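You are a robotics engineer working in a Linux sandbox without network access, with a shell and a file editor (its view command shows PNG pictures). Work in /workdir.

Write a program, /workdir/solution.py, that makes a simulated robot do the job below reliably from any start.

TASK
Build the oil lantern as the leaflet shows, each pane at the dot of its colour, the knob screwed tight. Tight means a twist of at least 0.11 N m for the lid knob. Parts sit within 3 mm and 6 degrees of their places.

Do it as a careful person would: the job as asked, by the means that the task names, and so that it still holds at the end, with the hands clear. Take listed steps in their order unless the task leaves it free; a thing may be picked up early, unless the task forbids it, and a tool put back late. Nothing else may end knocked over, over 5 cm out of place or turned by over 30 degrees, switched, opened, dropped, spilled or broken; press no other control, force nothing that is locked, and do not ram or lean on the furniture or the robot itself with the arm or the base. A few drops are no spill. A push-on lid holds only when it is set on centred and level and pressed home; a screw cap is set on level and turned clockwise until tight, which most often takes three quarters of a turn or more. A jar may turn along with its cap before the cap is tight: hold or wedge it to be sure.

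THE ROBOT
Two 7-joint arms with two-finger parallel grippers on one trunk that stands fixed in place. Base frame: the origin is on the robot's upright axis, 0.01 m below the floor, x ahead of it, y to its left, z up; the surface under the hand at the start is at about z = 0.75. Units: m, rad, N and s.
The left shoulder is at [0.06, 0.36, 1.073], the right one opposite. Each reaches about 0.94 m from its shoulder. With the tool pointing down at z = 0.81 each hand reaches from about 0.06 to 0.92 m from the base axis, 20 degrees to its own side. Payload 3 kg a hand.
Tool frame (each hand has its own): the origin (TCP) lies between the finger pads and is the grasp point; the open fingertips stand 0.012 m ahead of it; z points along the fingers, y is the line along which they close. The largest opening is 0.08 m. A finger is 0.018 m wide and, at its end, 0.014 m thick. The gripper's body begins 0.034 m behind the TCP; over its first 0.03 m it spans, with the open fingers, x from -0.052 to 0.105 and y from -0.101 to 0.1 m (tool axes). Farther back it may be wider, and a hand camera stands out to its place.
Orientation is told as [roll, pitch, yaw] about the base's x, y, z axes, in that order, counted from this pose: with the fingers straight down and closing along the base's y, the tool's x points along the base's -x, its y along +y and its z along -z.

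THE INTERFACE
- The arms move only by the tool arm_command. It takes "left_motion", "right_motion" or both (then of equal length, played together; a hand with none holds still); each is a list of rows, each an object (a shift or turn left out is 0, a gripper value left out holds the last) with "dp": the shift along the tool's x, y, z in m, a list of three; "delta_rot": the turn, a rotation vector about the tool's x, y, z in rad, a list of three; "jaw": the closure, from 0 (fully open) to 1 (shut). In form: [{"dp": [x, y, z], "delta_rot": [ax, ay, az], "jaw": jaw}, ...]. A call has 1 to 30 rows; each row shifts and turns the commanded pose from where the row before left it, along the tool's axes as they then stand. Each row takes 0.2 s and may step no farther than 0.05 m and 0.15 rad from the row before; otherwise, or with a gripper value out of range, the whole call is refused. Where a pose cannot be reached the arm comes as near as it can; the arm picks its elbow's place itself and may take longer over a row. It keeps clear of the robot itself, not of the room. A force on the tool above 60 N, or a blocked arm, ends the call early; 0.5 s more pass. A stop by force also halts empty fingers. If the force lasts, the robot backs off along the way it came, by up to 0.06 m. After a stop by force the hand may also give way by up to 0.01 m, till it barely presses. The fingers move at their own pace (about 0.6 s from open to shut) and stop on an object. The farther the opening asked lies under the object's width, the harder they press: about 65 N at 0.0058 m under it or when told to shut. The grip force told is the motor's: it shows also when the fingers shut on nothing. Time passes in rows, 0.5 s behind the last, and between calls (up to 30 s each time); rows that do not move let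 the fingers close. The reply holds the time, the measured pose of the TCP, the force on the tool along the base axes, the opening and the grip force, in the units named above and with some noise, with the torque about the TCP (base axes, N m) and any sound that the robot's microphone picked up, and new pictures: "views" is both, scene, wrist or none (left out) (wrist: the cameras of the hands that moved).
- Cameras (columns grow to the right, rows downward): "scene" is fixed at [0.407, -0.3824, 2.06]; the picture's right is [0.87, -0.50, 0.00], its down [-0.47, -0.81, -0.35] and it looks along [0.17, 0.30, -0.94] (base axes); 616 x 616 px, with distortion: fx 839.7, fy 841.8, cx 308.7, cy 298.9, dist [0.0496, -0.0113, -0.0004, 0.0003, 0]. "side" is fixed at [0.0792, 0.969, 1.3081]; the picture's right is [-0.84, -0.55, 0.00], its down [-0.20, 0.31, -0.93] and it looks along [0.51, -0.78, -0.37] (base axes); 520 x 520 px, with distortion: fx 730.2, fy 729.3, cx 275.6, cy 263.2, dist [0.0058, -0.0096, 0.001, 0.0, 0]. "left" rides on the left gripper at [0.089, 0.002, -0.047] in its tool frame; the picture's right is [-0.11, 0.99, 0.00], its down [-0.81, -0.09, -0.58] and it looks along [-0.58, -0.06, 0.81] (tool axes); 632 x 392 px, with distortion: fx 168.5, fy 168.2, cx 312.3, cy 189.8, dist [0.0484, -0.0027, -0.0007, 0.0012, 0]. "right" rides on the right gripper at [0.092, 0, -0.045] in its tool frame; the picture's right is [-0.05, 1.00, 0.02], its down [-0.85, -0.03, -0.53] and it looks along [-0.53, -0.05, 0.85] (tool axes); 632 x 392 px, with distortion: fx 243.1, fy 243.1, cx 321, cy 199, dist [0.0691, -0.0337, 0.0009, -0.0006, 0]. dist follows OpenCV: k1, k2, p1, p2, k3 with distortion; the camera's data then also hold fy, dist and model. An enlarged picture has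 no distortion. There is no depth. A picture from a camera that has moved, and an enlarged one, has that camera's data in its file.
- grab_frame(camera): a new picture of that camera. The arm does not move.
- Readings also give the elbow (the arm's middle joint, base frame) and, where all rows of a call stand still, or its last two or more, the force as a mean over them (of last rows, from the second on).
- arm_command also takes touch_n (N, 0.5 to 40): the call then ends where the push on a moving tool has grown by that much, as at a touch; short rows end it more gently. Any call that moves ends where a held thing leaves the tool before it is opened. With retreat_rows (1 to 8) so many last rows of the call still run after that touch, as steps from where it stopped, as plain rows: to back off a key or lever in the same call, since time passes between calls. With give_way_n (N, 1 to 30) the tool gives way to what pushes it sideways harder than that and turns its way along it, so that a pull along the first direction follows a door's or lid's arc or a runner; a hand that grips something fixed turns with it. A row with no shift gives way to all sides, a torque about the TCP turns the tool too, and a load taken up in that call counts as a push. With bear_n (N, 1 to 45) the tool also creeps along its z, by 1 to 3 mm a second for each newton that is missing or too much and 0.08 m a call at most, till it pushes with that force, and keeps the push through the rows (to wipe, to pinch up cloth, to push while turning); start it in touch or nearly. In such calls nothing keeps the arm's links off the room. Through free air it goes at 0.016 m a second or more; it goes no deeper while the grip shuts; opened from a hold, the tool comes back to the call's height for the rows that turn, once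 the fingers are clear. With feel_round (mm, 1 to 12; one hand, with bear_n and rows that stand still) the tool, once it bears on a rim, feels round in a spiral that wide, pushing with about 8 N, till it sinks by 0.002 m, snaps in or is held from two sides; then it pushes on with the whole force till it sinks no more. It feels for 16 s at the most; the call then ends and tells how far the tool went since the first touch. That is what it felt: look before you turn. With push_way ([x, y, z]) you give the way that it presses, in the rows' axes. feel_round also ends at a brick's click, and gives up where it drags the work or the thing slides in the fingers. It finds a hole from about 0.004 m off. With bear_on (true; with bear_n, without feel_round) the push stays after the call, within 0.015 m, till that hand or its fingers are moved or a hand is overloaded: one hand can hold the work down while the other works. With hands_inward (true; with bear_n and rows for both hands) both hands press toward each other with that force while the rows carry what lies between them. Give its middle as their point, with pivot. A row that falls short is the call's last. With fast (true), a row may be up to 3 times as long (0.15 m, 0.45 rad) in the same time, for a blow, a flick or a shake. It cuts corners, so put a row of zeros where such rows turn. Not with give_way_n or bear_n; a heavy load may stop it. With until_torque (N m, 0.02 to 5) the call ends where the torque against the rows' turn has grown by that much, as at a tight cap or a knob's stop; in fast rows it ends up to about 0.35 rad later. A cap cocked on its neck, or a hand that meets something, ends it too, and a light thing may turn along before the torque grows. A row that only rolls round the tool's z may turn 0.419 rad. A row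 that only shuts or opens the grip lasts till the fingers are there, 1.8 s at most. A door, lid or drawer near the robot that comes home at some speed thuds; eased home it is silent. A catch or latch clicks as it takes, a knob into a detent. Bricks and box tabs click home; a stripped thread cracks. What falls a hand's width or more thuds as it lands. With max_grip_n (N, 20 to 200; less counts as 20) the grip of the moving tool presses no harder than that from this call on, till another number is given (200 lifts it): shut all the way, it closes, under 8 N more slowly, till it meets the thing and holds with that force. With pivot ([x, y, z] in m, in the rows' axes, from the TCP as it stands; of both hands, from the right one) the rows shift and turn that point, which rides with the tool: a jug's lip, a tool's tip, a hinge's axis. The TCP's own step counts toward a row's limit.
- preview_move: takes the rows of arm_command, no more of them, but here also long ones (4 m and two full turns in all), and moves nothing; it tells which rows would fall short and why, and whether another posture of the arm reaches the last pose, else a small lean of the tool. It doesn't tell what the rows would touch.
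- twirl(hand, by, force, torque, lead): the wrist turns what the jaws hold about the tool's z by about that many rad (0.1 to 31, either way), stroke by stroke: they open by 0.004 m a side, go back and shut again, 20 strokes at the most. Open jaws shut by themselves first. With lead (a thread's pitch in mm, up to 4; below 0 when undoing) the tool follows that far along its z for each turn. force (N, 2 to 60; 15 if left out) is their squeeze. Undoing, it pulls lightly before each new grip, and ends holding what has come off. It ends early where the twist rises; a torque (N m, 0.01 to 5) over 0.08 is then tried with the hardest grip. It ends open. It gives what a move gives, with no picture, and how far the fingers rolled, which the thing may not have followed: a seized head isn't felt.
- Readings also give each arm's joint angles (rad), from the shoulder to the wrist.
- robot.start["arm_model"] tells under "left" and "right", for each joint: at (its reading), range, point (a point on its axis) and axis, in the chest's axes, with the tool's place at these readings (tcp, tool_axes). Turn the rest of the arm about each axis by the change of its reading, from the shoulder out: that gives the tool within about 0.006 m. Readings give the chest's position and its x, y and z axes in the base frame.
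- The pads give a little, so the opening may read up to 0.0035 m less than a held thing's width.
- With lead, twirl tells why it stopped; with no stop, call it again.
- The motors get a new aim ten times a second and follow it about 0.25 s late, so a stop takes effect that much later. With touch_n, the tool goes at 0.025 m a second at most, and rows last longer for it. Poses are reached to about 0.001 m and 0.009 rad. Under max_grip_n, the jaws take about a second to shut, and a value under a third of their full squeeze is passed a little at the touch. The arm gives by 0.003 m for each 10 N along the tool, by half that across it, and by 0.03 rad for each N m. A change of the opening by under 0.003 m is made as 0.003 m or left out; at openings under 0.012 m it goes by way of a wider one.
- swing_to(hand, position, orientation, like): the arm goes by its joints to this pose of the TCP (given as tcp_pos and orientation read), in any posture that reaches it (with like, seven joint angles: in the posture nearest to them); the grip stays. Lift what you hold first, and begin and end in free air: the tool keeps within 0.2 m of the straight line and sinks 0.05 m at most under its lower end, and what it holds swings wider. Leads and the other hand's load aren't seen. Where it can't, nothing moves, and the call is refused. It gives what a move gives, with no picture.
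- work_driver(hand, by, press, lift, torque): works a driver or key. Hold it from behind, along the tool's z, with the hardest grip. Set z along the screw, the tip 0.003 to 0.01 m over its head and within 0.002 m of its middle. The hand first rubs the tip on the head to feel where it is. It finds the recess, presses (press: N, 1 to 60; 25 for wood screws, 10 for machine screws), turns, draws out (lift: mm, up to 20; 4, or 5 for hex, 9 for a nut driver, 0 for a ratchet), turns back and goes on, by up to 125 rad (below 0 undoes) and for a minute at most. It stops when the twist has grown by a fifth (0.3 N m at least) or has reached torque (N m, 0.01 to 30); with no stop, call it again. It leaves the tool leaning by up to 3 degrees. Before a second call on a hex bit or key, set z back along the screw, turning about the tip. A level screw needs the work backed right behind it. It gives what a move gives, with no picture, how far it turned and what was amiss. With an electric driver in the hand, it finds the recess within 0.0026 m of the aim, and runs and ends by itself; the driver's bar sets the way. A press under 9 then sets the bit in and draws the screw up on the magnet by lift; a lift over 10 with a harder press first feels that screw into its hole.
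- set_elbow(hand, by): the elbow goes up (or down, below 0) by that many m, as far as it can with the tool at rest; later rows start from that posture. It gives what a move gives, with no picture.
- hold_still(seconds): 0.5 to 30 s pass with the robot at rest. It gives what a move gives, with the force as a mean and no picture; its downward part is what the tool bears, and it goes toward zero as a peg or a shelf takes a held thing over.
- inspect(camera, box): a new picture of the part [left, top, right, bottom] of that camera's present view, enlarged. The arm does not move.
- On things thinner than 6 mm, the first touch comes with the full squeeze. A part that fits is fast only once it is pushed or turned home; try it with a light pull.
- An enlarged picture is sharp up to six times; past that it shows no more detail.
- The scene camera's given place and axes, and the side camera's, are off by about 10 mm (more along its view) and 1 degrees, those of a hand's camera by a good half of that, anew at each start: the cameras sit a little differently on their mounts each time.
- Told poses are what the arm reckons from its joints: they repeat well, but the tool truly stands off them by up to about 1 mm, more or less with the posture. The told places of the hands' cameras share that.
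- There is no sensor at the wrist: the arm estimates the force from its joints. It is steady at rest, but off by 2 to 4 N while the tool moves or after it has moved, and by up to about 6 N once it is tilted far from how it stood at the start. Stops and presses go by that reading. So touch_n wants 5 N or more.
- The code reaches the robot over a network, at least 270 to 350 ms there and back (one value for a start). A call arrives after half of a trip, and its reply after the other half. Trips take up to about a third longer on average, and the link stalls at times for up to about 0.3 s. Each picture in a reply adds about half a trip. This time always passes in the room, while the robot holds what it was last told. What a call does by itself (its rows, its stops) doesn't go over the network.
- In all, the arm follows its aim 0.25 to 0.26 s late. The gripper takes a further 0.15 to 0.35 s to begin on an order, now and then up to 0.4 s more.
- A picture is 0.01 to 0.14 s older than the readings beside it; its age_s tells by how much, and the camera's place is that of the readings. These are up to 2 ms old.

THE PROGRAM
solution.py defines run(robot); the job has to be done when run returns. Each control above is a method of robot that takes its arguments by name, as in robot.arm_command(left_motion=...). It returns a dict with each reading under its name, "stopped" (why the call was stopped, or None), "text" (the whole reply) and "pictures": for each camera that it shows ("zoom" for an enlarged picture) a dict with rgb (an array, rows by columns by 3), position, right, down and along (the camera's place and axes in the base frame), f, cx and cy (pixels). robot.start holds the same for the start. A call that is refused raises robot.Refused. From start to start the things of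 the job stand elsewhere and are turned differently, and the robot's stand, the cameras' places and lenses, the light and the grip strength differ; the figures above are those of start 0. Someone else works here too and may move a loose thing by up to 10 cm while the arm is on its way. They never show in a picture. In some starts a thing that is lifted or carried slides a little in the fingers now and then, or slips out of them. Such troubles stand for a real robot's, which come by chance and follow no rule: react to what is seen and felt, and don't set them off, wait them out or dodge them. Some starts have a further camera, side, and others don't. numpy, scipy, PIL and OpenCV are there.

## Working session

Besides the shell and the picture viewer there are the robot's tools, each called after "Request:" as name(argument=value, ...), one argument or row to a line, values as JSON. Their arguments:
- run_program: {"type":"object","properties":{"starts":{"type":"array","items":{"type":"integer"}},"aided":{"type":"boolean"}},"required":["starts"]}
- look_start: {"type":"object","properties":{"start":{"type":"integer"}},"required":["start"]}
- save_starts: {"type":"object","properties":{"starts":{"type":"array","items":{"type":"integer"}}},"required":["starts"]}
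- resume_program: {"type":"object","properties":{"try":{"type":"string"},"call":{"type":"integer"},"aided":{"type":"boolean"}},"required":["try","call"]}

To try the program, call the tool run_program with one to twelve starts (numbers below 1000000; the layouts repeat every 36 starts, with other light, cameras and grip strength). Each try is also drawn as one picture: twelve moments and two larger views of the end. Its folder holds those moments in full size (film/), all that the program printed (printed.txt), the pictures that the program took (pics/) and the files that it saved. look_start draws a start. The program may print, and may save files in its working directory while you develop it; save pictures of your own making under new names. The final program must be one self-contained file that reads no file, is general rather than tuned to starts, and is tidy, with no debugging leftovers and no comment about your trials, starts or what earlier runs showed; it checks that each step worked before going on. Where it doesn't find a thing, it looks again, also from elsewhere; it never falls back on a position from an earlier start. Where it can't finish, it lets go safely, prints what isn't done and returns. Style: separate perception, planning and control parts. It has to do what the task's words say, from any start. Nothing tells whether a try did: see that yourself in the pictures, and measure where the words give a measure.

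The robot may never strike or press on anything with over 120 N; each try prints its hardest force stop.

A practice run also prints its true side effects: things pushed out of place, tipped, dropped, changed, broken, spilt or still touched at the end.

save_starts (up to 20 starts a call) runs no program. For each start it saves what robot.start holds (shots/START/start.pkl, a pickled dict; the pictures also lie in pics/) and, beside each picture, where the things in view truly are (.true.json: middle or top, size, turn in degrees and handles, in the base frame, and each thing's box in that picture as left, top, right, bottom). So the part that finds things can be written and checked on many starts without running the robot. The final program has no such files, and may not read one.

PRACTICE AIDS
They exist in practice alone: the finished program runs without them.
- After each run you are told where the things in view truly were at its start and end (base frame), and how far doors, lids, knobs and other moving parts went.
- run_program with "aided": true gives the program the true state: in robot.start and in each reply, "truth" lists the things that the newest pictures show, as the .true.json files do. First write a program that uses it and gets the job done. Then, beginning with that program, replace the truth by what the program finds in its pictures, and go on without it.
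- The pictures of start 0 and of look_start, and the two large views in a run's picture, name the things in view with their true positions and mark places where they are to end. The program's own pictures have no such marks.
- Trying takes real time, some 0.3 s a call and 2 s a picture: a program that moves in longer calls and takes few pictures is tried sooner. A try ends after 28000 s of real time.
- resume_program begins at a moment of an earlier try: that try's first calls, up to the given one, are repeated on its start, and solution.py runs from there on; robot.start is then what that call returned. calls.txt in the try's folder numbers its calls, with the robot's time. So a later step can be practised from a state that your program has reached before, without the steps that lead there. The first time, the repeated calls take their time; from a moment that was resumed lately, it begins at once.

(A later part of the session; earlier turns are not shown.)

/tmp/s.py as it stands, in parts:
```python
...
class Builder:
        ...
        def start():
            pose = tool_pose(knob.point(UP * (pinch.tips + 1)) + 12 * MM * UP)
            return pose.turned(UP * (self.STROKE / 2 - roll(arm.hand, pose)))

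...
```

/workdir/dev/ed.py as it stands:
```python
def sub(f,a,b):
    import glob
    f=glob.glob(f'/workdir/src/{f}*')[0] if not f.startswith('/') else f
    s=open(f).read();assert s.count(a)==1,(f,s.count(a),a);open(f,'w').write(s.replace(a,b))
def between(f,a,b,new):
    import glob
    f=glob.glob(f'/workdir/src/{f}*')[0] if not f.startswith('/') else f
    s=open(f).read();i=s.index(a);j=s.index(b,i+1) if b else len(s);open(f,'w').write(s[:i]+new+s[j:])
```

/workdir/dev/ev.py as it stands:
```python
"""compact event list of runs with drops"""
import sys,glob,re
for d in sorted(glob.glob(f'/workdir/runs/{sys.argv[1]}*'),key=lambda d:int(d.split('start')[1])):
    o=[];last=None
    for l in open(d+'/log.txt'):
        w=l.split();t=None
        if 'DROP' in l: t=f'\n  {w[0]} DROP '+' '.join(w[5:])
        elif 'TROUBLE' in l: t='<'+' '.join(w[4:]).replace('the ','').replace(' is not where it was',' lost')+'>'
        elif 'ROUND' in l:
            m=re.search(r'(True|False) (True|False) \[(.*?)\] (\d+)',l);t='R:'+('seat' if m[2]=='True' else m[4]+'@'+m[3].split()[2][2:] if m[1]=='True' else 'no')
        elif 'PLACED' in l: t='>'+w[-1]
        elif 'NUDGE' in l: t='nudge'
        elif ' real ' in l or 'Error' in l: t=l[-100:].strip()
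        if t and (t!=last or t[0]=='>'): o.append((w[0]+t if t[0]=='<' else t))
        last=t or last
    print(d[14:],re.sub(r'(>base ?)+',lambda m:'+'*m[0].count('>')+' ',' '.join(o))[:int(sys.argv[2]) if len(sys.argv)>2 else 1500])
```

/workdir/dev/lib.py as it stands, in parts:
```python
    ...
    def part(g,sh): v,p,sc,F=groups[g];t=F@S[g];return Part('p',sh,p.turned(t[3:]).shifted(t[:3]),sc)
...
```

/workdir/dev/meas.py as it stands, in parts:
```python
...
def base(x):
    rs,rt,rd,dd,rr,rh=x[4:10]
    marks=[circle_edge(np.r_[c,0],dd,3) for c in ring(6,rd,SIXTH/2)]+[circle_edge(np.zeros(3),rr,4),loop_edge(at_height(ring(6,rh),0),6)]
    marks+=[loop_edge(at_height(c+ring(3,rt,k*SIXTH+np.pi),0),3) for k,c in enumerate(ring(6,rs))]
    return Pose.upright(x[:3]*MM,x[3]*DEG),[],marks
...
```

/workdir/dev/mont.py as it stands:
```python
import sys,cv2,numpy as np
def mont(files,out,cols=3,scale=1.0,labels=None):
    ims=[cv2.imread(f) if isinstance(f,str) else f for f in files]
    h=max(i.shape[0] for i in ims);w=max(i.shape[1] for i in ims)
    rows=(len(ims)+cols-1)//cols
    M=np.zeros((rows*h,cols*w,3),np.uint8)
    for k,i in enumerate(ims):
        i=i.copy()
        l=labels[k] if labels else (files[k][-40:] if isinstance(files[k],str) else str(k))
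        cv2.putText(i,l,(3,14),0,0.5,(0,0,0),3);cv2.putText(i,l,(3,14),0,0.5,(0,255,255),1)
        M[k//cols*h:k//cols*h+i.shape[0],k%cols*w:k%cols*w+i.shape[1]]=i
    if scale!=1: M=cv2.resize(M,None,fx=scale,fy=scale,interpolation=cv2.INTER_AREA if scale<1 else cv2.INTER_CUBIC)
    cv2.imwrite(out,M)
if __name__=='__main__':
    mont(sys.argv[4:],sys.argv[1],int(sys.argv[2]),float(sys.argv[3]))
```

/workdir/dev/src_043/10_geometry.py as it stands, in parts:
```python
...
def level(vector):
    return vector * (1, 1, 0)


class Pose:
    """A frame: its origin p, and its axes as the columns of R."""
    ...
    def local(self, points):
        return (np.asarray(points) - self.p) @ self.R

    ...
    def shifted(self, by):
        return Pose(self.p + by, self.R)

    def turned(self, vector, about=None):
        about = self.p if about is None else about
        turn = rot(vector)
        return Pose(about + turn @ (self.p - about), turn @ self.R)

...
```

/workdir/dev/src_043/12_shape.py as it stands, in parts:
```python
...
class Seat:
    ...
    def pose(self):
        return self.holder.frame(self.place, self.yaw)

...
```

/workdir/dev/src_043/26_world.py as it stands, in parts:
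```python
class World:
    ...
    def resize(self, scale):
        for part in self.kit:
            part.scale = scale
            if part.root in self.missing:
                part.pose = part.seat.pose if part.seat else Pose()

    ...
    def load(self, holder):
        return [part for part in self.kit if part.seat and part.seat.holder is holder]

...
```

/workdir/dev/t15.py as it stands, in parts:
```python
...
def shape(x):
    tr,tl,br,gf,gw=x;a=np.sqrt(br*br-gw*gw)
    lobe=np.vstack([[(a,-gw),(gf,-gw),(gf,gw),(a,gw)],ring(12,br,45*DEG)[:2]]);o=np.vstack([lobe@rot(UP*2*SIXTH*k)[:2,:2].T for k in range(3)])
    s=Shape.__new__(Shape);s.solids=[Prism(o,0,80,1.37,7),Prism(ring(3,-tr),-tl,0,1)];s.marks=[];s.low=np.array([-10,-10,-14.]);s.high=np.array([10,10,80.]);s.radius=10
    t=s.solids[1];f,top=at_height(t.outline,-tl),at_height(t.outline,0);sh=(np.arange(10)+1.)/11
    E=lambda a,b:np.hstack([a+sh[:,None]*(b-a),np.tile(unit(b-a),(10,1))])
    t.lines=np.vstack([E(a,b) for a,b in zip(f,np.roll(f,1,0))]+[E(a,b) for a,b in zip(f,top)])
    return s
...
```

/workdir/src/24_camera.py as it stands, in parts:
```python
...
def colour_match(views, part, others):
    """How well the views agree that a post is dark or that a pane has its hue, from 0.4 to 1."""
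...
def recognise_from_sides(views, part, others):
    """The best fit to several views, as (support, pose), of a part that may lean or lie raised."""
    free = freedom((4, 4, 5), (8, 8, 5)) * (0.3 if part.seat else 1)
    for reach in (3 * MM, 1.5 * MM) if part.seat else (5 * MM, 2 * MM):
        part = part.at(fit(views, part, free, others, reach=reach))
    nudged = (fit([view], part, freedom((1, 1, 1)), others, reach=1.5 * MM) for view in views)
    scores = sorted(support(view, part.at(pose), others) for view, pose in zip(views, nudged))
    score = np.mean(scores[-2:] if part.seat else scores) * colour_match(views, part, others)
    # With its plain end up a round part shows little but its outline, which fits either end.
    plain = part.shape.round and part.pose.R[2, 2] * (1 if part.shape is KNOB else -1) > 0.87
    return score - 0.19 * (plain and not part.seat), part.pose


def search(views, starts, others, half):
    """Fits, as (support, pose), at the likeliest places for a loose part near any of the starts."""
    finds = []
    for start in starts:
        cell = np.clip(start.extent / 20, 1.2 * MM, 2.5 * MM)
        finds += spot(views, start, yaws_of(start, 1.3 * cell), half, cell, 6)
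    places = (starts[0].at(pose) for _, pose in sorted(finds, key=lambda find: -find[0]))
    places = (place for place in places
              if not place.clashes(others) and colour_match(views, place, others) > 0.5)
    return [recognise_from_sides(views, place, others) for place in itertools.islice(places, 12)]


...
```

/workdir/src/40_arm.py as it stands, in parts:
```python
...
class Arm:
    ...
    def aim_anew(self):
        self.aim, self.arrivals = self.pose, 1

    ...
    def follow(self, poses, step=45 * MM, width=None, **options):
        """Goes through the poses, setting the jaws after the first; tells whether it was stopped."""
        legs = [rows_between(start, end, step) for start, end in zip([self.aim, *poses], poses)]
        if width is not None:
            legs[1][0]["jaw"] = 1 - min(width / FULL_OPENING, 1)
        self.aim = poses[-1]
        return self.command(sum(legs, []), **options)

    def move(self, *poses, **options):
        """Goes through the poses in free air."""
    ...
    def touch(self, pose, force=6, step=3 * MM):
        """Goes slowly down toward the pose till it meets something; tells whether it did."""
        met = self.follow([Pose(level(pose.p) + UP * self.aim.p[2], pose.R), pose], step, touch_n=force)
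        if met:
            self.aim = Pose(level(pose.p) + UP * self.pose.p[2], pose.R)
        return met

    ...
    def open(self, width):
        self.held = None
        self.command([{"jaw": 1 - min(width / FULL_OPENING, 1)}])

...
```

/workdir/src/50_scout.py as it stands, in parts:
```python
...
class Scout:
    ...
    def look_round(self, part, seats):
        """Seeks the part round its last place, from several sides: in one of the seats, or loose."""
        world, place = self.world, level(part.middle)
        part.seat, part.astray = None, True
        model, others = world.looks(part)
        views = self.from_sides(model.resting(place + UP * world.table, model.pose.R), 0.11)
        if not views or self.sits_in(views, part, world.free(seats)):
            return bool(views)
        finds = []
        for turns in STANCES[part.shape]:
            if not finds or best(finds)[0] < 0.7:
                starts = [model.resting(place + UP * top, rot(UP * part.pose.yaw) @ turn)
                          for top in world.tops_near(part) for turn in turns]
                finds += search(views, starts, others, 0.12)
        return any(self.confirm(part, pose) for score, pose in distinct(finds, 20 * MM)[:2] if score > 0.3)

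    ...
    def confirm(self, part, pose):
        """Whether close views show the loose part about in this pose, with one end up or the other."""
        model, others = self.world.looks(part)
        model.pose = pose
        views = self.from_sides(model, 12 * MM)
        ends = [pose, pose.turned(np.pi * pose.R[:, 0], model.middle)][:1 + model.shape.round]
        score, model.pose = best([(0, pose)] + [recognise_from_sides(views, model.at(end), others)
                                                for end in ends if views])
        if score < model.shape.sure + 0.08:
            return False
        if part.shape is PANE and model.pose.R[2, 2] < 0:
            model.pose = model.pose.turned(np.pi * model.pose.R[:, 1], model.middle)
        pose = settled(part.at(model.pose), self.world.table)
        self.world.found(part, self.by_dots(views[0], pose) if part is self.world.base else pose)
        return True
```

Request:
run_program(
  starts=[110,113,114,116,121,123,124,125],
)

```text
start 110: the program ran to its end; ended at 1471 s after 795 calls; force stops 0; side effects: none; picture: runs/044_start110/film.png
truly, at the start (base frame, m): grooved post middle [0.72, -0.208, 0.804], turned 21.0 degrees; grooved post middle [0.721, -0.157, 0.804], turned -11.0 degrees; grooved post middle [0.67, -0.207, 0.804], turned -68.0 degrees; grooved post middle [0.672, -0.156, 0.804], turned -172.0 degrees; grooved post middle [0.622, -0.206, 0.804], turned -71.0 degrees; grooved post middle [0.623, -0.155, 0.804], turned -77.0 degrees; red pane middle [0.612, 0.208, 0.788], turned 79.0 degrees; orange pane middle [0.647, 0.201, 0.788], turned 79.0 degrees; yellow pane middle [0.681, 0.194, 0.788], turned -101.0 degrees; green pane middle [0.508, 0.228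, 0.788], turned 79.0 degrees; blue pane middle [0.578, 0.215, 0.788], turned -101.0 degrees; purple pane middle [0.543, 0.221, 0.788], turned 79.0 degrees; drip dish middle [0.587, 0.398, 0.749], turned -1.0 degrees; candle cup middle [0.574, 0.3, 0.753], turned 1.0 degrees; votive candle middle [0.379, 0.103, 0.759], turned 67.0 degrees; lantern crown middle [0.387, -0.338, 0.747], turned 34.0 degrees
truly, at the end (base frame, m): grooved post middle [0.653, -0.041, 0.8], turned -70.0 degrees; grooved post middle [0.61, 0.072, 0.8], turned 110.0 degrees; grooved post middle [0.593, -0.031, 0.8], turned -130.0 degrees; grooved post middle [0.571, 0.026, 0.8], turned 50.0 degrees; grooved post middle [0.692, 0.005, 0.8], turned -9.0 degrees; grooved post middle [0.671, 0.062, 0.8], turned 50.0 degrees; red pane middle [0.583, -0.003, 0.799], turned 111.0 degrees; orange pane middle [0.623, -0.036, 0.799], turned 170.0 degrees; yellow pane middle [0.673, -0.018, 0.799], turned -130.0 degrees; green pane middle [0.682, 0.034, 0.799], turned 110.0 degrees; blue pane middle [0.641, 0.068, 0.799], turned -9.0 degrees; purple pane middle [0.591, 0.048, 0.799], turned 50.0 degrees; drip dish middle [0.631, 0.016, 0.761], turned 65.0 degrees; candle cup middle [0.631, 0.016, 0.769], turned 37.0 degrees; votive candle middle [0.631, 0.016, 0.778], turned 47.0 degrees; lantern crown middle [0.631, 0.015, 0.848], turned 110.0 degrees

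start 113: the program ran to its end; ended at 1327 s after 633 calls; force stops 0; side effects: none; picture: runs/044_start113/film.png
truly, at the start (base frame, m): grooved post middle [0.619, -0.127, 0.793], turned 141.0 degrees; grooved post middle [0.615, -0.178, 0.793], turned -93.0 degrees; grooved post middle [0.668, -0.131, 0.793], turned 31.0 degrees; grooved post middle [0.664, -0.181, 0.793], turned -108.0 degrees; grooved post middle [0.717, -0.134, 0.793], turned 27.0 degrees; grooved post middle [0.713, -0.185, 0.793], turned -62.0 degrees; red pane middle [0.54, 0.189, 0.777], turned 103.0 degrees; orange pane middle [0.642, 0.213, 0.777], turned 103.0 degrees; yellow pane middle [0.608, 0.205, 0.777], turned -77.0 degrees; green pane middle [0.711, 0.23, 0.777], turned 103.0 degrees; blue pane middle [0.574, 0.197, 0.777], turned -77.0 degrees; purple pane middle [0.677, 0.221, 0.777], turned 103.0 degrees; drip dish middle [0.801, -0.293, 0.739], turned 56.0 degrees; candle cup middle [0.762, 0.258, 0.743], turned 166.0 degrees; votive candle middle [0.707, 0.375, 0.748], turned 167.0 degrees; lantern crown middle [0.558, -0.302, 0.736], turned 128.0 degrees
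truly, at the end (base frame, m): grooved post middle [0.7, 0.107, 0.79], turned 164.0 degrees; grooved post middle [0.715, 0.048, 0.79], turned -15.0 degrees; grooved post middle [0.613, 0.021, 0.79], turned 106.0 degrees; grooved post middle [0.642, 0.123, 0.79], turned -16.0 degrees; grooved post middle [0.598, 0.081, 0.79], turned 164.0 degrees; grooved post middle [0.672, 0.005, 0.79], turned -76.0 degrees; red pane middle [0.605, 0.051, 0.789], turned 104.0 degrees; orange pane middle [0.643, 0.014, 0.789], turned 164.0 degrees; yellow pane middle [0.694, 0.027, 0.789], turned -135.0 degrees; green pane middle [0.708, 0.078, 0.789], turned 105.0 degrees; blue pane middle [0.671, 0.115, 0.789], turned -16.0 degrees; purple pane middle [0.62, 0.102, 0.789], turned 44.0 degrees; drip dish middle [0.657, 0.063, 0.75], turned -125.0 degrees; candle cup middle [0.656, 0.064, 0.758], turned -60.0 degrees; votive candle middle [0.656, 0.063, 0.767], turned -134.0 degrees; lantern crown middle [0.656, 0.064, 0.837], turned 164.0 degrees

start 114: the program ran to its end; ended at 1494 s after 849 calls; force stops 0; side effects: none; picture: runs/044_start114/film.png
truly, at the start (base frame, m): grooved post middle [0.629, 0.063, 0.809], turned 64.0 degrees; grooved post middle [0.623, 0.012, 0.809], turned -99.0 degrees; grooved post middle [0.678, 0.058, 0.809], turned -124.0 degrees; grooved post middle [0.673, 0.007, 0.809], turned 16.0 degrees; grooved post middle [0.727, 0.053, 0.809], turned -78.0 degrees; grooved post middle [0.722, 0.001, 0.809], turned 72.0 degrees; red pane middle [0.509, -0.318, 0.792], turned 97.0 degrees; orange pane middle [0.687, -0.296, 0.792], turned -83.0 degrees; yellow pane middle [0.616, -0.305, 0.792], turned 97.0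 degrees; green pane middle [0.58, -0.309, 0.792], turned 97.0 degrees; blue pane middle [0.545, -0.313, 0.792], turned 97.0 degrees; purple pane middle [0.651, -0.3, 0.792], turned -83.0 degrees; drip dish middle [0.866, 0.011, 0.754], turned 29.0 degrees; candle cup middle [0.738, -0.482, 0.758], turned 118.0 degrees; votive candle middle [0.607, 0.121, 0.763], turned 85.0 degrees; lantern crown middle [0.454, -0.466, 0.751], turned -179.0 degrees
truly, at the end (base frame, m): grooved post middle [0.726, -0.17, 0.805], turned 89.0 degrees; grooved post middle [0.728, -0.108, 0.805], turned -91.0 degrees; grooved post middle [0.675, -0.076, 0.805], turned -151.0 degrees; grooved post middle [0.672, -0.199, 0.805], turned 28.0 degrees; grooved post middle [0.621, -0.106, 0.805], turned 29.0 degrees; grooved post middle [0.62, -0.168, 0.805], turned 89.0 degrees; red pane middle [0.621, -0.136, 0.804], turned 88.0 degrees; orange pane middle [0.646, -0.183, 0.804], turned -32.0 degrees; yellow pane middle [0.7, -0.185, 0.804], turned 29.0 degrees; green pane middle [0.727, -0.139, 0.804], turned 88.0 degrees; blue pane middle [0.702, -0.093, 0.804], turned 148.0 degrees; purple pane middle [0.649, -0.091, 0.804], turned -152.0 degrees; drip dish middle [0.673, -0.139, 0.766], turned -47.0 degrees; candle cup middle [0.673, -0.138, 0.773], turned -124.0 degrees; votive candle middle [0.673, -0.139, 0.783], turned 159.0 degrees; lantern crown middle [0.674, -0.138, 0.853], turned -31.0 degrees

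start 116: the program ran to its end; ended at 1458 s after 807 calls; force stops 0; side effects: none; picture: runs/044_start116/film.png
truly, at the start (base frame, m): grooved post middle [0.445, 0.31, 0.792], turned 122.0 degrees; grooved post middle [0.446, 0.262, 0.792], turned -106.0 degrees; grooved post middle [0.492, 0.311, 0.792], turned 116.0 degrees; grooved post middle [0.492, 0.263, 0.792], turned 176.0 degrees; grooved post middle [0.538, 0.312, 0.792], turned -52.0 degrees; grooved post middle [0.539, 0.264, 0.792], turned -59.0 degrees; red pane middle [0.63, -0.068, 0.776], turned 116.0 degrees; orange pane middle [0.66, -0.053, 0.776], turned 116.0 degrees; yellow pane middle [0.719, -0.024, 0.776], turned 116.0 degrees; green pane middle [0.779, 0.005, 0.776], turned -64.0 degrees; blue pane middle [0.749, -0.009, 0.776], turned 116.0 degrees; purple pane middle [0.689, -0.038, 0.776], turned -64.0 degrees; drip dish middle [0.618, 0.278, 0.74], turned -168.0 degrees; candle cup middle [0.411, 0.135, 0.744], turned 153.0 degrees; votive candle middle [0.653, 0.524, 0.749], turned 177.0 degrees; lantern crown middle [0.533, -0.235, 0.738], turned 28.0 degrees
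truly, at the end (base frame, m): grooved post middle [0.738, 0.129, 0.788], turned 145.0 degrees; grooved post middle [0.733, 0.072, 0.788], turned -155.0 degrees; grooved post middle [0.681, 0.048, 0.788], turned 25.0 degrees; grooved post middle [0.634, 0.081, 0.788], turned 85.0 degrees; grooved post middle [0.691, 0.162, 0.788], turned -35.0 degrees; grooved post middle [0.639, 0.138, 0.788], turned -95.0 degrees; red pane middle [0.637, 0.109, 0.787], turned 85.0 degrees; orange pane middle [0.658, 0.064, 0.787], turned 145.0 degrees; yellow pane middle [0.707, 0.06, 0.787], turned 25.0 degrees; green pane middle [0.735, 0.1, 0.787], turned -95.0 degrees; blue pane middle [0.714, 0.145, 0.787], turned 145.0 degrees; purple pane middle [0.665, 0.15, 0.787], turned -155.0 degrees; drip dish middle [0.686, 0.105, 0.751], turned -83.0 degrees; candle cup middle [0.687, 0.105, 0.759], turned 148.0 degrees; votive candle middle [0.686, 0.105, 0.768], turned 141.0 degrees; lantern crown middle [0.686, 0.105, 0.833], turned 84.0 degrees

start 121: the program ran to its end; ended at 1379 s after 797 calls; force stops 0; side effects: none; picture: runs/044_start121/film.png
truly, at the start (base frame, m): grooved post middle [0.553, -0.156, 0.812], turned 94.0 degrees; grooved post middle [0.555, -0.207, 0.812], turned 36.0 degrees; grooved post middle [0.602, -0.154, 0.812], turned 57.0 degrees; grooved post middle [0.604, -0.205, 0.812], turned 28.0 degrees; grooved post middle [0.651, -0.153, 0.812], turned -13.0 degrees; grooved post middle [0.653, -0.204, 0.812], turned 21.0 degrees; red pane middle [0.587, 0.191, 0.795], turned 80.0 degrees; orange pane middle [0.552, 0.197, 0.795], turned 80.0 degrees; yellow pane middle [0.691, 0.172, 0.795], turned 80.0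 degrees; green pane middle [0.656, 0.178, 0.795], turned -100.0 degrees; blue pane middle [0.621, 0.184, 0.795], turned 80.0 degrees; purple pane middle [0.726, 0.165, 0.795], turned -100.0 degrees; drip dish middle [0.797, -0.367, 0.757], turned 96.0 degrees; candle cup middle [0.722, 0.286, 0.761], turned -32.0 degrees; votive candle middle [0.569, 0.307, 0.766], turned 124.0 degrees; lantern crown middle [0.454, -0.331, 0.754], turned -162.0 degrees
truly, at the end (base frame, m): grooved post middle [0.694, -0.029, 0.808], turned -10.0 degrees; grooved post middle [0.672, 0.028, 0.808], turned 51.0 degrees; grooved post middle [0.655, -0.076, 0.808], turned 50.0 degrees; grooved post middle [0.612, 0.038, 0.808], turned -9.0 degrees; grooved post middle [0.595, -0.066, 0.808], turned -9.0 degrees; grooved post middle [0.573, -0.009, 0.808], turned -69.0 degrees; red pane middle [0.593, 0.015, 0.807], turned 50.0 degrees; orange pane middle [0.584, -0.038, 0.807], turned 110.0 degrees; yellow pane middle [0.625, -0.071, 0.807], turned 171.0 degrees; green pane middle [0.675, -0.052, 0.807], turned -129.0 degrees; blue pane middle [0.683, -0.001, 0.807], turned 110.0 degrees; purple pane middle [0.643, 0.033, 0.807], turned -10.0 degrees; drip dish middle [0.634, -0.02, 0.769], turned -49.0 degrees; candle cup middle [0.633, -0.019, 0.776], turned -26.0 degrees; votive candle middle [0.632, -0.019, 0.786], turned 145.0 degrees; lantern crown middle [0.634, -0.019, 0.856], turned -130.0 degrees

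start 123: the program ran to its end; ended at 1424 s after 793 calls; force stops 0; side effects: none; picture: runs/044_start123/film.png
truly, at the start (base frame, m): grooved post middle [0.655, 0.312, 0.802], turned -9.0 degrees; grooved post middle [0.666, 0.264, 0.802], turned 174.0 degrees; grooved post middle [0.701, 0.323, 0.802], turned 20.0 degrees; grooved post middle [0.712, 0.275, 0.802], turned -179.0 degrees; grooved post middle [0.747, 0.334, 0.802], turned -130.0 degrees; grooved post middle [0.758, 0.285, 0.802], turned -152.0 degrees; red pane middle [0.775, -0.104, 0.786], turned 79.0 degrees; orange pane middle [0.708, -0.09, 0.786], turned 79.0 degrees; yellow pane middle [0.742, -0.097, 0.786], turned -101.0 degrees; green pane middle [0.842, -0.118, 0.786], turned 79.0 degrees; blue pane middle [0.675, -0.083, 0.786], turned -101.0 degrees; purple pane middle [0.809, -0.111, 0.786], turned 79.0 degrees; drip dish middle [0.626, 0.378, 0.749], turned 70.0 degrees; candle cup middle [0.799, 0.194, 0.752], turned 11.0 degrees; votive candle middle [0.497, 0.161, 0.758], turned -9.0 degrees; lantern crown middle [0.679, -0.299, 0.746], turned -27.0 degrees
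truly, at the end (base frame, m): grooved post middle [0.766, 0.108, 0.798], turned -118.0 degrees; grooved post middle [0.738, 0.056, 0.798], turned 62.0 degrees; grooved post middle [0.676, 0.157, 0.798], turned 2.0 degrees; grooved post middle [0.648, 0.105, 0.798], turned -58.0 degrees; grooved post middle [0.735, 0.158, 0.798], turned -58.0 degrees; grooved post middle [0.679, 0.054, 0.798], turned -118.0 degrees; red pane middle [0.664, 0.08, 0.797], turned 121.0 degrees; orange pane middle [0.708, 0.055, 0.797], turned 1.0 degrees; yellow pane middle [0.752, 0.082, 0.797], turned -119.0 degrees; green pane middle [0.751, 0.132, 0.797], turned 122.0 degrees; blue pane middle [0.706, 0.158, 0.797], turned 1.0 degrees; purple pane middle [0.662, 0.131, 0.797], turned 62.0 degrees; drip dish middle [0.707, 0.107, 0.76], turned 44.0 degrees; candle cup middle [0.707, 0.106, 0.768], turned -51.0 degrees; votive candle middle [0.708, 0.106, 0.777], turned -22.0 degrees; lantern crown middle [0.707, 0.106, 0.844], turned 61.0 degrees

start 124: the program ran to its end; ended at 1318 s after 769 calls; force stops 0; side effects: none; picture: runs/044_start124/film.png
truly, at the start (base frame, m): grooved post middle [0.7, 0.113, 0.808], turned -33.0 degrees; grooved post middle [0.688, 0.064, 0.808], turned -82.0 degrees; grooved post middle [0.746, 0.101, 0.808], turned 53.0 degrees; grooved post middle [0.735, 0.053, 0.808], turned 73.0 degrees; grooved post middle [0.793, 0.09, 0.808], turned 171.0 degrees; grooved post middle [0.781, 0.042, 0.808], turned -76.0 degrees; red pane middle [0.647, -0.25, 0.792], turned 68.0 degrees; orange pane middle [0.583, -0.225, 0.792], turned -112.0 degrees; yellow pane middle [0.679, -0.263, 0.792], turned 68.0 degrees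; green pane middle [0.551, -0.212, 0.792], turned -112.0 degrees; blue pane middle [0.615, -0.238, 0.792], turned -112.0 degrees; purple pane middle [0.71, -0.276, 0.792], turned -112.0 degrees; drip dish middle [0.809, -0.193, 0.755], turned 165.0 degrees; candle cup middle [0.49, 0.096, 0.759], turned -85.0 degrees; votive candle middle [0.88, 0.169, 0.764], turned 19.0 degrees; lantern crown middle [0.608, -0.392, 0.752], turned -86.0 degrees
truly, at the end (base frame, m): grooved post middle [0.693, -0.04, 0.804], turned -69.0 degrees; grooved post middle [0.714, -0.096, 0.804], turned -8.0 degrees; grooved post middle [0.634, -0.031, 0.804], turned -8.0 degrees; grooved post middle [0.677, -0.142, 0.804], turned 171.0 degrees; grooved post middle [0.597, -0.078, 0.804], turned 172.0 degrees; grooved post middle [0.619, -0.133, 0.804], turned -128.0 degrees; red pane middle [0.608, -0.105, 0.804], turned 111.0 degrees; orange pane middle [0.648, -0.137, 0.804], turned 170.0 degrees; yellow pane middle [0.696, -0.118, 0.804], turned 51.0 degrees; green pane middle [0.704, -0.068, 0.804], turned -70.0 degrees; blue pane middle [0.664, -0.036, 0.804], turned 170.0 degrees; purple pane middle [0.616, -0.054, 0.804], turned -129.0 degrees; drip dish middle [0.655, -0.087, 0.766], turned -159.0 degrees; candle cup middle [0.654, -0.087, 0.774], turned -94.0 degrees; votive candle middle [0.655, -0.087, 0.783], turned -50.0 degrees; lantern crown middle [0.656, -0.087, 0.851], turned 51.0 degrees

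start 125: the program ran to its end; ended at 1400 s after 766 calls; force stops 0; side effects: none; picture: runs/044_start125/film.png
truly, at the start (base frame, m): grooved post middle [0.668, 0.301, 0.802], turned -129.0 degrees; grooved post middle [0.668, 0.253, 0.802], turned 130.0 degrees; grooved post middle [0.714, 0.302, 0.802], turned 139.0 degrees; grooved post middle [0.715, 0.254, 0.802], turned 159.0 degrees; grooved post middle [0.76, 0.302, 0.802], turned -83.0 degrees; grooved post middle [0.761, 0.254, 0.802], turned -161.0 degrees; red pane middle [0.754, -0.123, 0.786], turned -65.0 degrees; orange pane middle [0.724, -0.137, 0.786], turned 115.0 degrees; yellow pane middle [0.784, -0.109, 0.786], turned 115.0 degrees; green pane middle [0.694, -0.151, 0.786], turned 115.0 degrees; blue pane middle [0.633, -0.179, 0.786], turned -65.0 degrees; purple pane middle [0.663, -0.165, 0.786], turned 115.0 degrees; drip dish middle [0.736, -0.246, 0.75], turned 145.0 degrees; candle cup middle [0.586, 0.142, 0.754], turned -162.0 degrees; votive candle middle [0.486, 0.286, 0.759], turned 73.0 degrees; lantern crown middle [0.554, -0.25, 0.748], turned -83.0 degrees
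truly, at the end (base frame, m): grooved post middle [0.748, 0.069, 0.798], turned -130.0 degrees; grooved post middle [0.729, 0.123, 0.798], turned 50.0 degrees; grooved post middle [0.711, 0.025, 0.798], turned 50.0 degrees; grooved post middle [0.672, 0.133, 0.798], turned 110.0 degrees; grooved post middle [0.654, 0.036, 0.798], turned -130.0 degrees; grooved post middle [0.635, 0.09, 0.798], turned -70.0 degrees; red pane middle [0.645, 0.063, 0.797], turned -70.0 degrees; orange pane middle [0.682, 0.031, 0.797], turned -10.0 degrees; yellow pane middle [0.729, 0.047, 0.797], turned 50.0 degrees; green pane middle [0.739, 0.096, 0.797], turned 109.0 degrees; blue pane middle [0.7, 0.128, 0.797], turned -10.0 degrees; purple pane middle [0.654, 0.111, 0.797], turned 50.0 degrees; drip dish middle [0.692, 0.079, 0.761], turned -29.0 degrees; candle cup middle [0.692, 0.08, 0.769], turned 173.0 degrees; votive candle middle [0.691, 0.08, 0.777], turned 79.0 degrees; lantern crown middle [0.691, 0.079, 0.843], turned -11.0 degrees
```

```bash
cd /workdir && python dev/ev.py 044 900; for d in runs/044*; do echo $d $(tr -s ' ' < $d/printed.txt | head -c 300); done
```

```text
044_start110 >table + >dish 168<candle lost> R:0@742 >cup +++++++++++++ >crown >bowl >lid 795  1471 real 1927 cpu 104
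044_start113 R:55@737 + >dish >cup +++++++++++++ >crown >bowl 613<no hand can bring next part to its place> nudge 618<left hand falls short> R:51@737 631<no hand can bring next part to its place> 631<no hand gets at fallen knob> 631<no hand can bring next part to its place> 631<no hand gets at fallen knob> 631<no hand can bring next part to its place> 631<no hand gets at fallen knob> 631<no hand can bring next part to its place> 631<no hand gets at fallen knob> 631<no hand can bring next part to its place> 631<no hand gets at fallen knob> 631<no hand can bring next part to its place> 631<no hand gets at fallen knob> 631<no hand can bring next part to its place> 631<no hand gets at fallen knob> 633  1326 real 1488 cpu 290
044_start114 >table + >dish >cup +++++++++++++ >crown >bowl >lid 849  1494 real 2148 cpu 120
044_start116 >table + >dish >cup +++++++++++++ >crown >bowl >lid 807  1457 real 2105 cpu 94
044_start121 + >dish >cup +++++++++++++ >crown >bowl >lid 797  1379 real 1909 cpu 101
044_start123 102<dish lost> R:0@742 + >dish >cup +++++++++++ >rack ++ >crown >bowl >lid 793  1424 real 2092 cpu 108
044_start124 + >dish >cup +++++++++++++ >crown >bowl >lid 769  1318 real 1861 cpu 92
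044_start125 99<dish lost> R:0@743 + >dish >cup +++++++++++++ >crown >bowl >lid 766  1400 real 1962 cpu 106
runs/044_start110
runs/044_start113 Stopped: no hand gets at the fallen knob. Not done: setting in the knob, tightening the knob.
runs/044_start114
runs/044_start116
runs/044_start121
runs/044_start123
runs/044_start124
runs/044_start125
```

View /workdir/runs/044_start113/film.png

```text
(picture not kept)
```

```bash
cd /workdir && grep -n "knob" runs/044_start113/log.txt | cut -c1-170 | head -60
```

```text
51: 77   150   #34 see knob 0.86 d[1.4 1.  0. ] r[ 0. -0.  0.]  0.1s
64: 96   221 PLAN knob left cost 2.0 w22.8 tilt 8 roll 1.1 at [0.762 0.099 0.731] -> table 0.4s
65: 98   239   #42 see knob 0.85 d[ 0.4  0.2 -0.1] r[-0.  0. -0.]  0.1s
67:100   245   #43 see knob 0.10 d[3.7 2.2 0.1] r[0. 0. 0.]  0.1s
70:113   306   #44 side knob 0.68 d[ 0.4 -1.3 -3.3] r[ 1.   1.8 -1.1]  48.2s
71:113   306   #45 side knob 0.68 d[ 0.4 -1.3 -3.3] r[ 1.   1.8 -1.1]  48.2s
72:113   306   #46 side knob 0.68 d[ 0.4 -1.3 -3.3] r[ 1.   1.8 -1.1]  48.2s
73:113   306 ROUND knob True False [0.804 0.015 0.737] 55 [0.66, 0.53, 0.28, 0.33, 0.26, 0.34, 0.2, 0.1, 0.26, 0.25, 0.19, 0.21, 0.66, 0.64, 0.67, 0.68, 0.61, 0.6, 0.42, 
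490:613  1187 NUDGE knob left [0.8   0.022 0.77 ] 17 [ 0.753 -0.075  0.77 ] 0.8 13s
503:631  1288   #231 side knob 0.80 d[-0.1  0.1  1.3] r[ 0.1 -0.2 -0.1]  24.5s
504:631  1288   #232 side knob 0.80 d[-0.1  0.1  1.3] r[ 0.1 -0.2 -0.1]  24.5s
505:631  1288   #233 side knob 0.80 d[-0.1  0.1  1.3] r[ 0.1 -0.2 -0.1]  24.5s
506:631  1288 ROUND knob True False [0.805 0.02  0.737] 51 [0.31, 0.35, 0.31, 0.37, 0.24, 0.23, 0.16, -0.13, 0.77, 0.31, 0.55, 0.32, 0.77, 0.36, 0.54, 0.5, 0.44, 0.51, 0.
508:631  1288 TROUBLE dragging no hand gets at the fallen knob
511:631  1288 TROUBLE dragging no hand gets at the fallen knob
514:631  1288 TROUBLE dragging no hand gets at the fallen knob
517:631  1288 TROUBLE dragging no hand gets at the fallen knob
520:631  1288 TROUBLE dragging no hand gets at the fallen knob
523:631  1288 TROUBLE dragging no hand gets at the fallen knob
526:631  1288 TROUBLE dragging no hand gets at the fallen knob
527:631  1288 SAY give up no hand gets at the fallen knob
```

```bash
cd /workdir && sed -n 62,70p runs/044_start113/log.txt | cut -c1-200; sed -n 488,502p runs/044_start113/log.txt | cut -c1-200; cd runs/044_start113/ov && python ../../../dev/mont.py /tmp/a.png 4 0.6 42.jpg 43.jpg 44.jpg 45.jpg 46.jpg 231.jpg 232.jpg 233.jpg
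```

```text
 96   221 ---
 96   221 ---
 96   221 PLAN knob left cost 2.0 w22.8 tilt 8 roll 1.1 at [0.762 0.099 0.731] -> table 0.4s
 98   239   #42 see knob 0.85 d[ 0.4  0.2 -0.1] r[-0.  0. -0.]  0.1s
 99   245    reached [ 0.6 -0.4 -0.2] [ 0.2 -0.2  0.1]
100   245   #43 see knob 0.10 d[3.7 2.2 0.1] r[0. 0. 0.]  0.1s
100   245 ---
112   306    elbow [0.3192, 0.285, 1.2569]
113   306   #44 side knob 0.68 d[ 0.4 -1.3 -3.3] r[ 1.   1.8 -1.1]  48.2s
613  1187 ---
613  1187 TROUBLE choose no hand can bring the next part to its place
613  1187 NUDGE knob left [0.8   0.022 0.77 ] 17 [ 0.753 -0.075  0.77 ] 0.8 13s
616  1220    reached [-1.1  0.1  1.2] [ 0.3 -0.  -0. ]
617  1226    ! left [0.7614, -0.0716, 0.7445] [4.8, 7.0, 13.3] 0.0 the left wrist leant on something, up to 41 N hardest press of base, trunk or arm so far: 40 N
618  1228    ! left [0.7522, -0.0751, 0.7622] [-1.3, 0.5, 0.4] 0.0 the left wrist leant on something, up to 20 N hardest press of base, trunk or arm so far: 40 N
618  1228 TROUBLE wipe the left hand falls short
618  1228 ---
619  1235    ! left [0.7456, -0.0085, 0.9063] [-1.8, -2.2, 1.8] 0.08 hardest press of base, trunk or arm so far: 40 N
620  1238    ! left [0.7426, 0.0223, 0.9693] [-0.6, -0.7, 1.0] 0.08 hardest press of base, trunk or arm so far: 40 N
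622  1243    ! left [0.7492, 0.0507, 0.9899] [0.0, -1.2, 0.8] 0.08 hardest press of base, trunk or arm so far: 40 N
624  1248    ! left [0.7677, 0.0701, 0.9705] [0.7, -1.0, 1.9] 0.08 hardest press of base, trunk or arm so far: 40 N
626  1278    ! left [0.7422, 0.0121, 0.9682] [-1.0, -0.5, 1.6] 0.08 hardest press of base, trunk or arm so far: 40 N
628  1283    ! left [0.7273, 0.051, 0.96] [0.9, -1.6, 0.7] 0.08 hardest press of base, trunk or arm so far: 40 N
630  1288    ! left [0.7676, 0.0599, 0.9681] [-0.9, -0.8, 0.8] 0.08 hardest press of base, trunk or arm so far: 40 N
```

View /tmp/a.png

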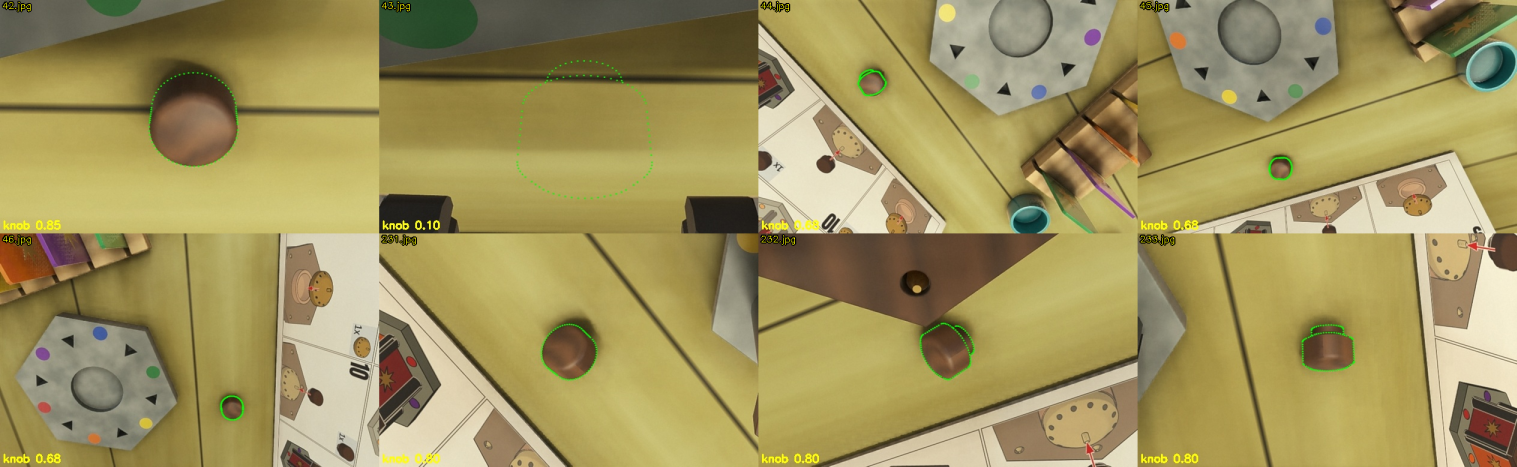

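```bash
cd /workdir/dev && cat > e46.py <<'E'
from ed import *
between('24','''    score = np.mean(scores[-2:] if part.seat else scores)''','''

def search''','''    return np.mean(scores[-2:] if part.seat else scores) * colour_match(views, part, others), part.pose


def recognise_either_end(views, part, others):
    """The same for a loose part which, if it is round, may have its other end up."""
    def merit(find):
        # With its plain end up a round part shows little but its outline, which fits either end.
        plain = find[1].R[2, 2] * (1 if part.shape is KNOB else -1) > 0.87
        return find[0] - 0.19 * plain

    ends = [part.pose, part.pose.turned(np.pi * part.pose.R[:, 0], part.middle)][:1 + part.shape.round]
    return max((recognise_from_sides(views, part.at(end), others) for end in ends), key=merit)
''')
between('50','''        ends = [pose, pose.turned(''','''        if score < model.shape.sure + 0.08''','''        score, model.pose = recognise_either_end(views, model, others) if views else (0, pose)
''')
sub('50','''        for turns in STANCES[part.shape]:
''','''        for turns, handicap in zip(STANCES[part.shape], (0, 0.05)):
''')
sub('50','''                finds += search(views, starts, others, 0.12)''','''                finds += [(score - handicap, pose) for score, pose in search(views, starts, others, 0.12)]''')
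sub('50','''if score > 0.3)''','''if score > 0.27)''')
E
python e46.py && python -c "import lib"; cd ..; head -5 runs/044_start110/calls.txt | cut -c1-300; tail -3 runs/044_start110/calls.txt | cut -c1-300; ls runs/044_start110 runs/044_start110/film; ls runs/044_start110/pics | tail -4; tail -22 runs/044_start110/log.txt | cut -c1-330
```

```text
1 4.3 s arm_command
2 5.6 s set_elbow
3 6.9 s set_elbow
4 11.2 s arm_command
5 12.4 s set_elbow
793 1464.1 s inspect
794 1464.7 s inspect
795 1471.3 s arm_command
runs/044_start110:
calls.txt
film
film.png
joints.txt
log.txt
ov
pics
printed.txt
snap
solution.py

runs/044_start110/film:
00_0s.png
01_54s.png
02_95s.png
03_152s.png
04_237s.png
05_332s.png
06_517s.png
07_674s.png
08_836s.png
09_1028s.png
10_1206s.png
11_1471s.png
853_zoom.json
853_zoom.png
854_zoom.json
854_zoom.png
726  1381   #254 see lid 0.85 d[ 0.6 -0.1  0. ] r[-0.1 -0.1  6.5]  0.2s
727  1381   #255 see knob 0.88 d[ 0.4  0.3 -0.2] r[ 0.1 -0.  -0. ]  0.1s
729  1385    settle [0.5 0.1 0.3] [ 0.2 -0.2 -0.4]
730  1386    shut knob 22.0
733  1392    wring 2.3 {'bear_n': 30} [0.631 0.014 0.901] 0.18
0.32 0.16 0.38 0.32 0.25 0.29 0.26 0.15 0.19 0.24 0.25 0.19 0.25 0.23 0.26 0.24 0.24 0.29 0.2 0.17 756  1418    wring -1.2 {} [0.632 0.015 0.901] 0.0
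0.05 0.02 0.11 0.0 0.15 0.16 -0.04 0.17 -0.01 0.1 -0.06 -0.06 -0.02 0.03 0.03 0.1 0.04 0.05 0.1 -0.02 777  1442    wring -3.5 {} [0.632 0.015 0.9  ] 0.08
777  1442 ---
779  1448   #256 see base 0.86 d[-0.   0.1 -0. ] r[-0.   0.  -0.4]  0.1s
780  1448   #257 see lid 0.87 d[ 0.5 -0.8 -0.1] r[ -0.1   0.2 -10. ]  0.2s
781  1448   #258 see base 0.82 d[-0.   0.1  0. ] r[0. 0. 0.]  0.1s
782  1448   #259 see knob 0.87 d[ 0.1  0.4 -0.1] r[-0.  0. -0.]  0.1s
785  1455    settle [-0.  -0.7  0.1] [ 0.2 -0.1 -0.3]
786  1457    shut knob 22.3
787  1458    settle [-0.   0.   0.1] [0.1 0.1 0.4]
789  1461 ---
791  1462   #260 see base 0.79 d[-0. -0.  0.] r[-0.  -0.   0.1]  0.1s
792  1462   #261 see lid 0.85 d[-0.3  1.5 -0. ] r[ 0.   0.1 -0.2]  0.2s
793  1462   #262 see base 0.80 d[-0.  -0.1  0. ] r[-0. -0. -0.]  0.1s
794  1462   #263 see knob 0.87 d[-0. -0. -0.] r[-0.1 -0.  -0. ]  0.1s
795  1471 END
795  1471 real 1927 cpu 104
```

```bash
cd /workdir/dev && cat > e47.py <<'E'
from ed import *
between('40','''        self.touch(start.shifted(-8 * MM * UP))''','''        self.aim_anew()
        self.move(self.aim.shifted(35''','''        if self.touch(start.shifted(-8 * MM * UP)):
            self.follow([Pose(level(end.p) + UP * self.aim.p[2], end.R)], 4 * MM, bear_n=8,
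                        push_way=(-UP @ self.aim.R).tolist())
''')
E
python e47.py
cat > chk.py <<'E'
from lib import *
import re,wrap as W
ims=[]
for d in sorted(glob.glob(f'/workdir/runs/{sys.argv[1]}*'),key=lambda d:int(d.split('start')[1])):
    try:
        T=[np.array(l.split()[:20],float).mean() for l in open(d+'/log.txt') if re.match(r'(-?\d\.\d+ ){20}',l)]
        b,_=W.load(max(glob.glob(d+'/snap/*'),key=lambda f:int(f.split('/')[-1][:-4])));w=b.world
        L=open(d+'/log.txt').read()
        print(d[14:],'twist',[round(float(a-c),2) for a,c in zip(T[::2],T[1::2])],*[f'{p.name} {(w.base.pose.local(p.pose.p)/p.scale).round(1)}' for p in (w.bowl,w.lid,w.knob)],'pecks',L.count('touched')+L.count('reached')-L.count('shut'),'lean',L.count('leant'))
    except Exception as e: print(d[14:],tuple(open(d+'/printed.txt').read().strip().split('\n'))[-1][:200])
    F=sorted(glob.glob(d+'/pics/*.png'),key=lambda f:int(f.split('/')[-1].split('_')[0]))
    im=cv2.imread(F[-2]);k=380/max(im.shape);im=cv2.resize(im,None,fx=k,fy=k,interpolation=cv2.INTER_AREA);o=np.zeros((250,380,3),np.uint8);o[:im.shape[0],:im.shape[1]]=im[:250];cv2.putText(o,d.split('start')[1],(3,18),0,.6,(0,255,255),2);ims.append(o)
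while len(ims)%4: ims.append(0*ims[0])
cv2.imwrite('/tmp/a.png',np.vstack([np.hstack(ims[k:k+4]) for k in range(0,len(ims),4)]))
E
python chk.py 044
```

```text
044_start110 twist [0.2] bowl [ 0.2 -1.1 94.8] lid [ -0.1  -2.1 110.3] knob [ -0.1  -2.  135.8] pecks 52 lean 0
044_start113 twist [] bowl [-0.2 -1.  94.8] lid [ -1.    0.5 110.4] knob [146.9  -2.4   5.6] pecks 60 lean 2
044_start114 twist [0.17, 0.3] bowl [ 0.7  0.3 95.3] lid [  2.9  -0.3 110.2] knob [  2.8  -0.2 135.7] pecks 57 lean 0
044_start116 twist [0.17, 0.23] bowl [ 0.4 -0.6 94.7] lid [ -2.9  -0.5 110.3] knob [ -3.5  -0.9 136. ] pecks 52 lean 0
044_start121 twist [0.2] bowl [-1.   0.1 94.9] lid [  1.3   2.1 110.4] knob [  1.2   2.  135.9] pecks 52 lean 0
044_start123 twist [0.22] bowl [ 0.3 -0.3 95.1] lid [  0.6   1.7 110.9] knob [  0.1   0.9 136.5] pecks 59 lean 0
044_start124 twist [0.26] bowl [-0.1 -0.2 94.7] lid [  2.    1.5 110.3] knob [  1.9   1.2 136. ] pecks 54 lean 0
044_start125 twist [0.18] bowl [ 0.3  0.  94.8] lid [ -1.6  -0.2 110.4] knob [ -1.9  -1.1 136.5] pecks 54 lean 0
```

View /tmp/a.png

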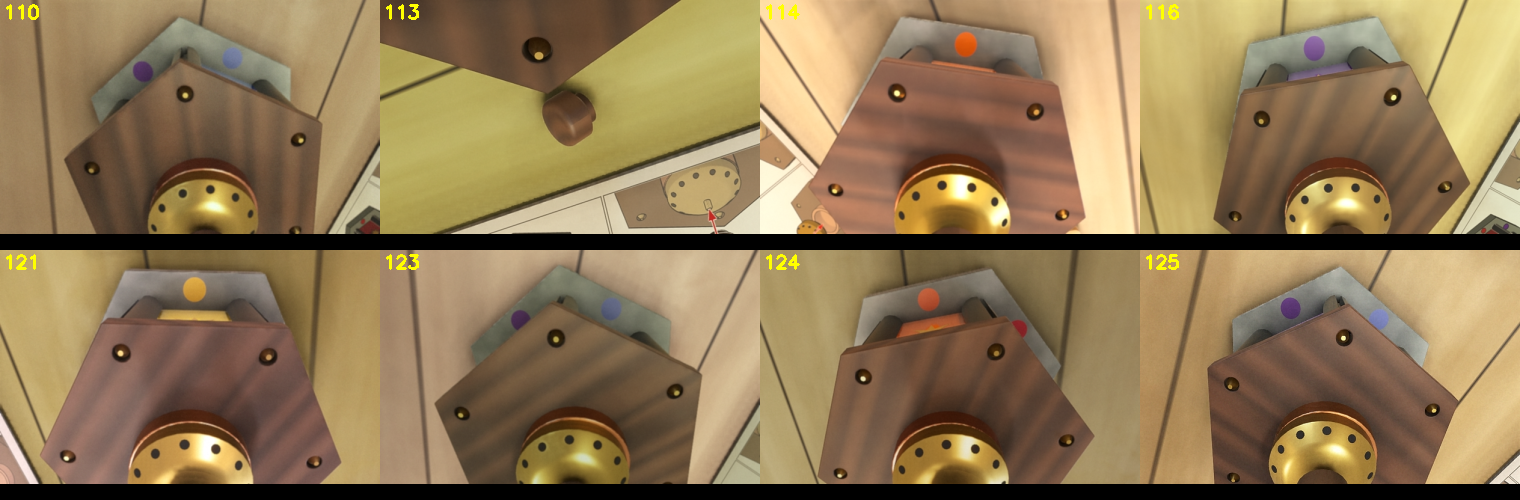

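```bash
cd /workdir/runs/044_start113 && grep -n "inspect" calls.txt | awk -F'[: ]' '$1>95 && $1<116' | tr '\n' ' '; ls pics | grep png | sort -n | sed -n 48,62p | tr '\n' ' '
```

```text
96:96 222.5 s inspect 98:98 239.5 s inspect 100:100 245.6 s inspect 102:102 250.0 s inspect 104:104 254.4 s inspect 106:106 258.8 s inspect 108:108 295.9 s inspect 110:110 300.7 s inspect 113:113 306.8 s inspect 117_zoom.png 118_zoom.png 120_zoom.png 122_zoom.png 125_zoom.png 127_zoom.png 129_zoom.png 132_zoom.png 134_zoom.png 137_zoom.png 139_zoom.png 142_zoom.png 147_zoom.png 149_zoom.png 160_zoom.png 
```

```bash
cd /workdir/runs/044_start113/pics && python ../../../dev/mont.py /tmp/a.png 3 0.7 125_zoom.png 127_zoom.png 129_zoom.png 132_zoom.png 134_zoom.png 137_zoom.png
```

```text
(no output)
```

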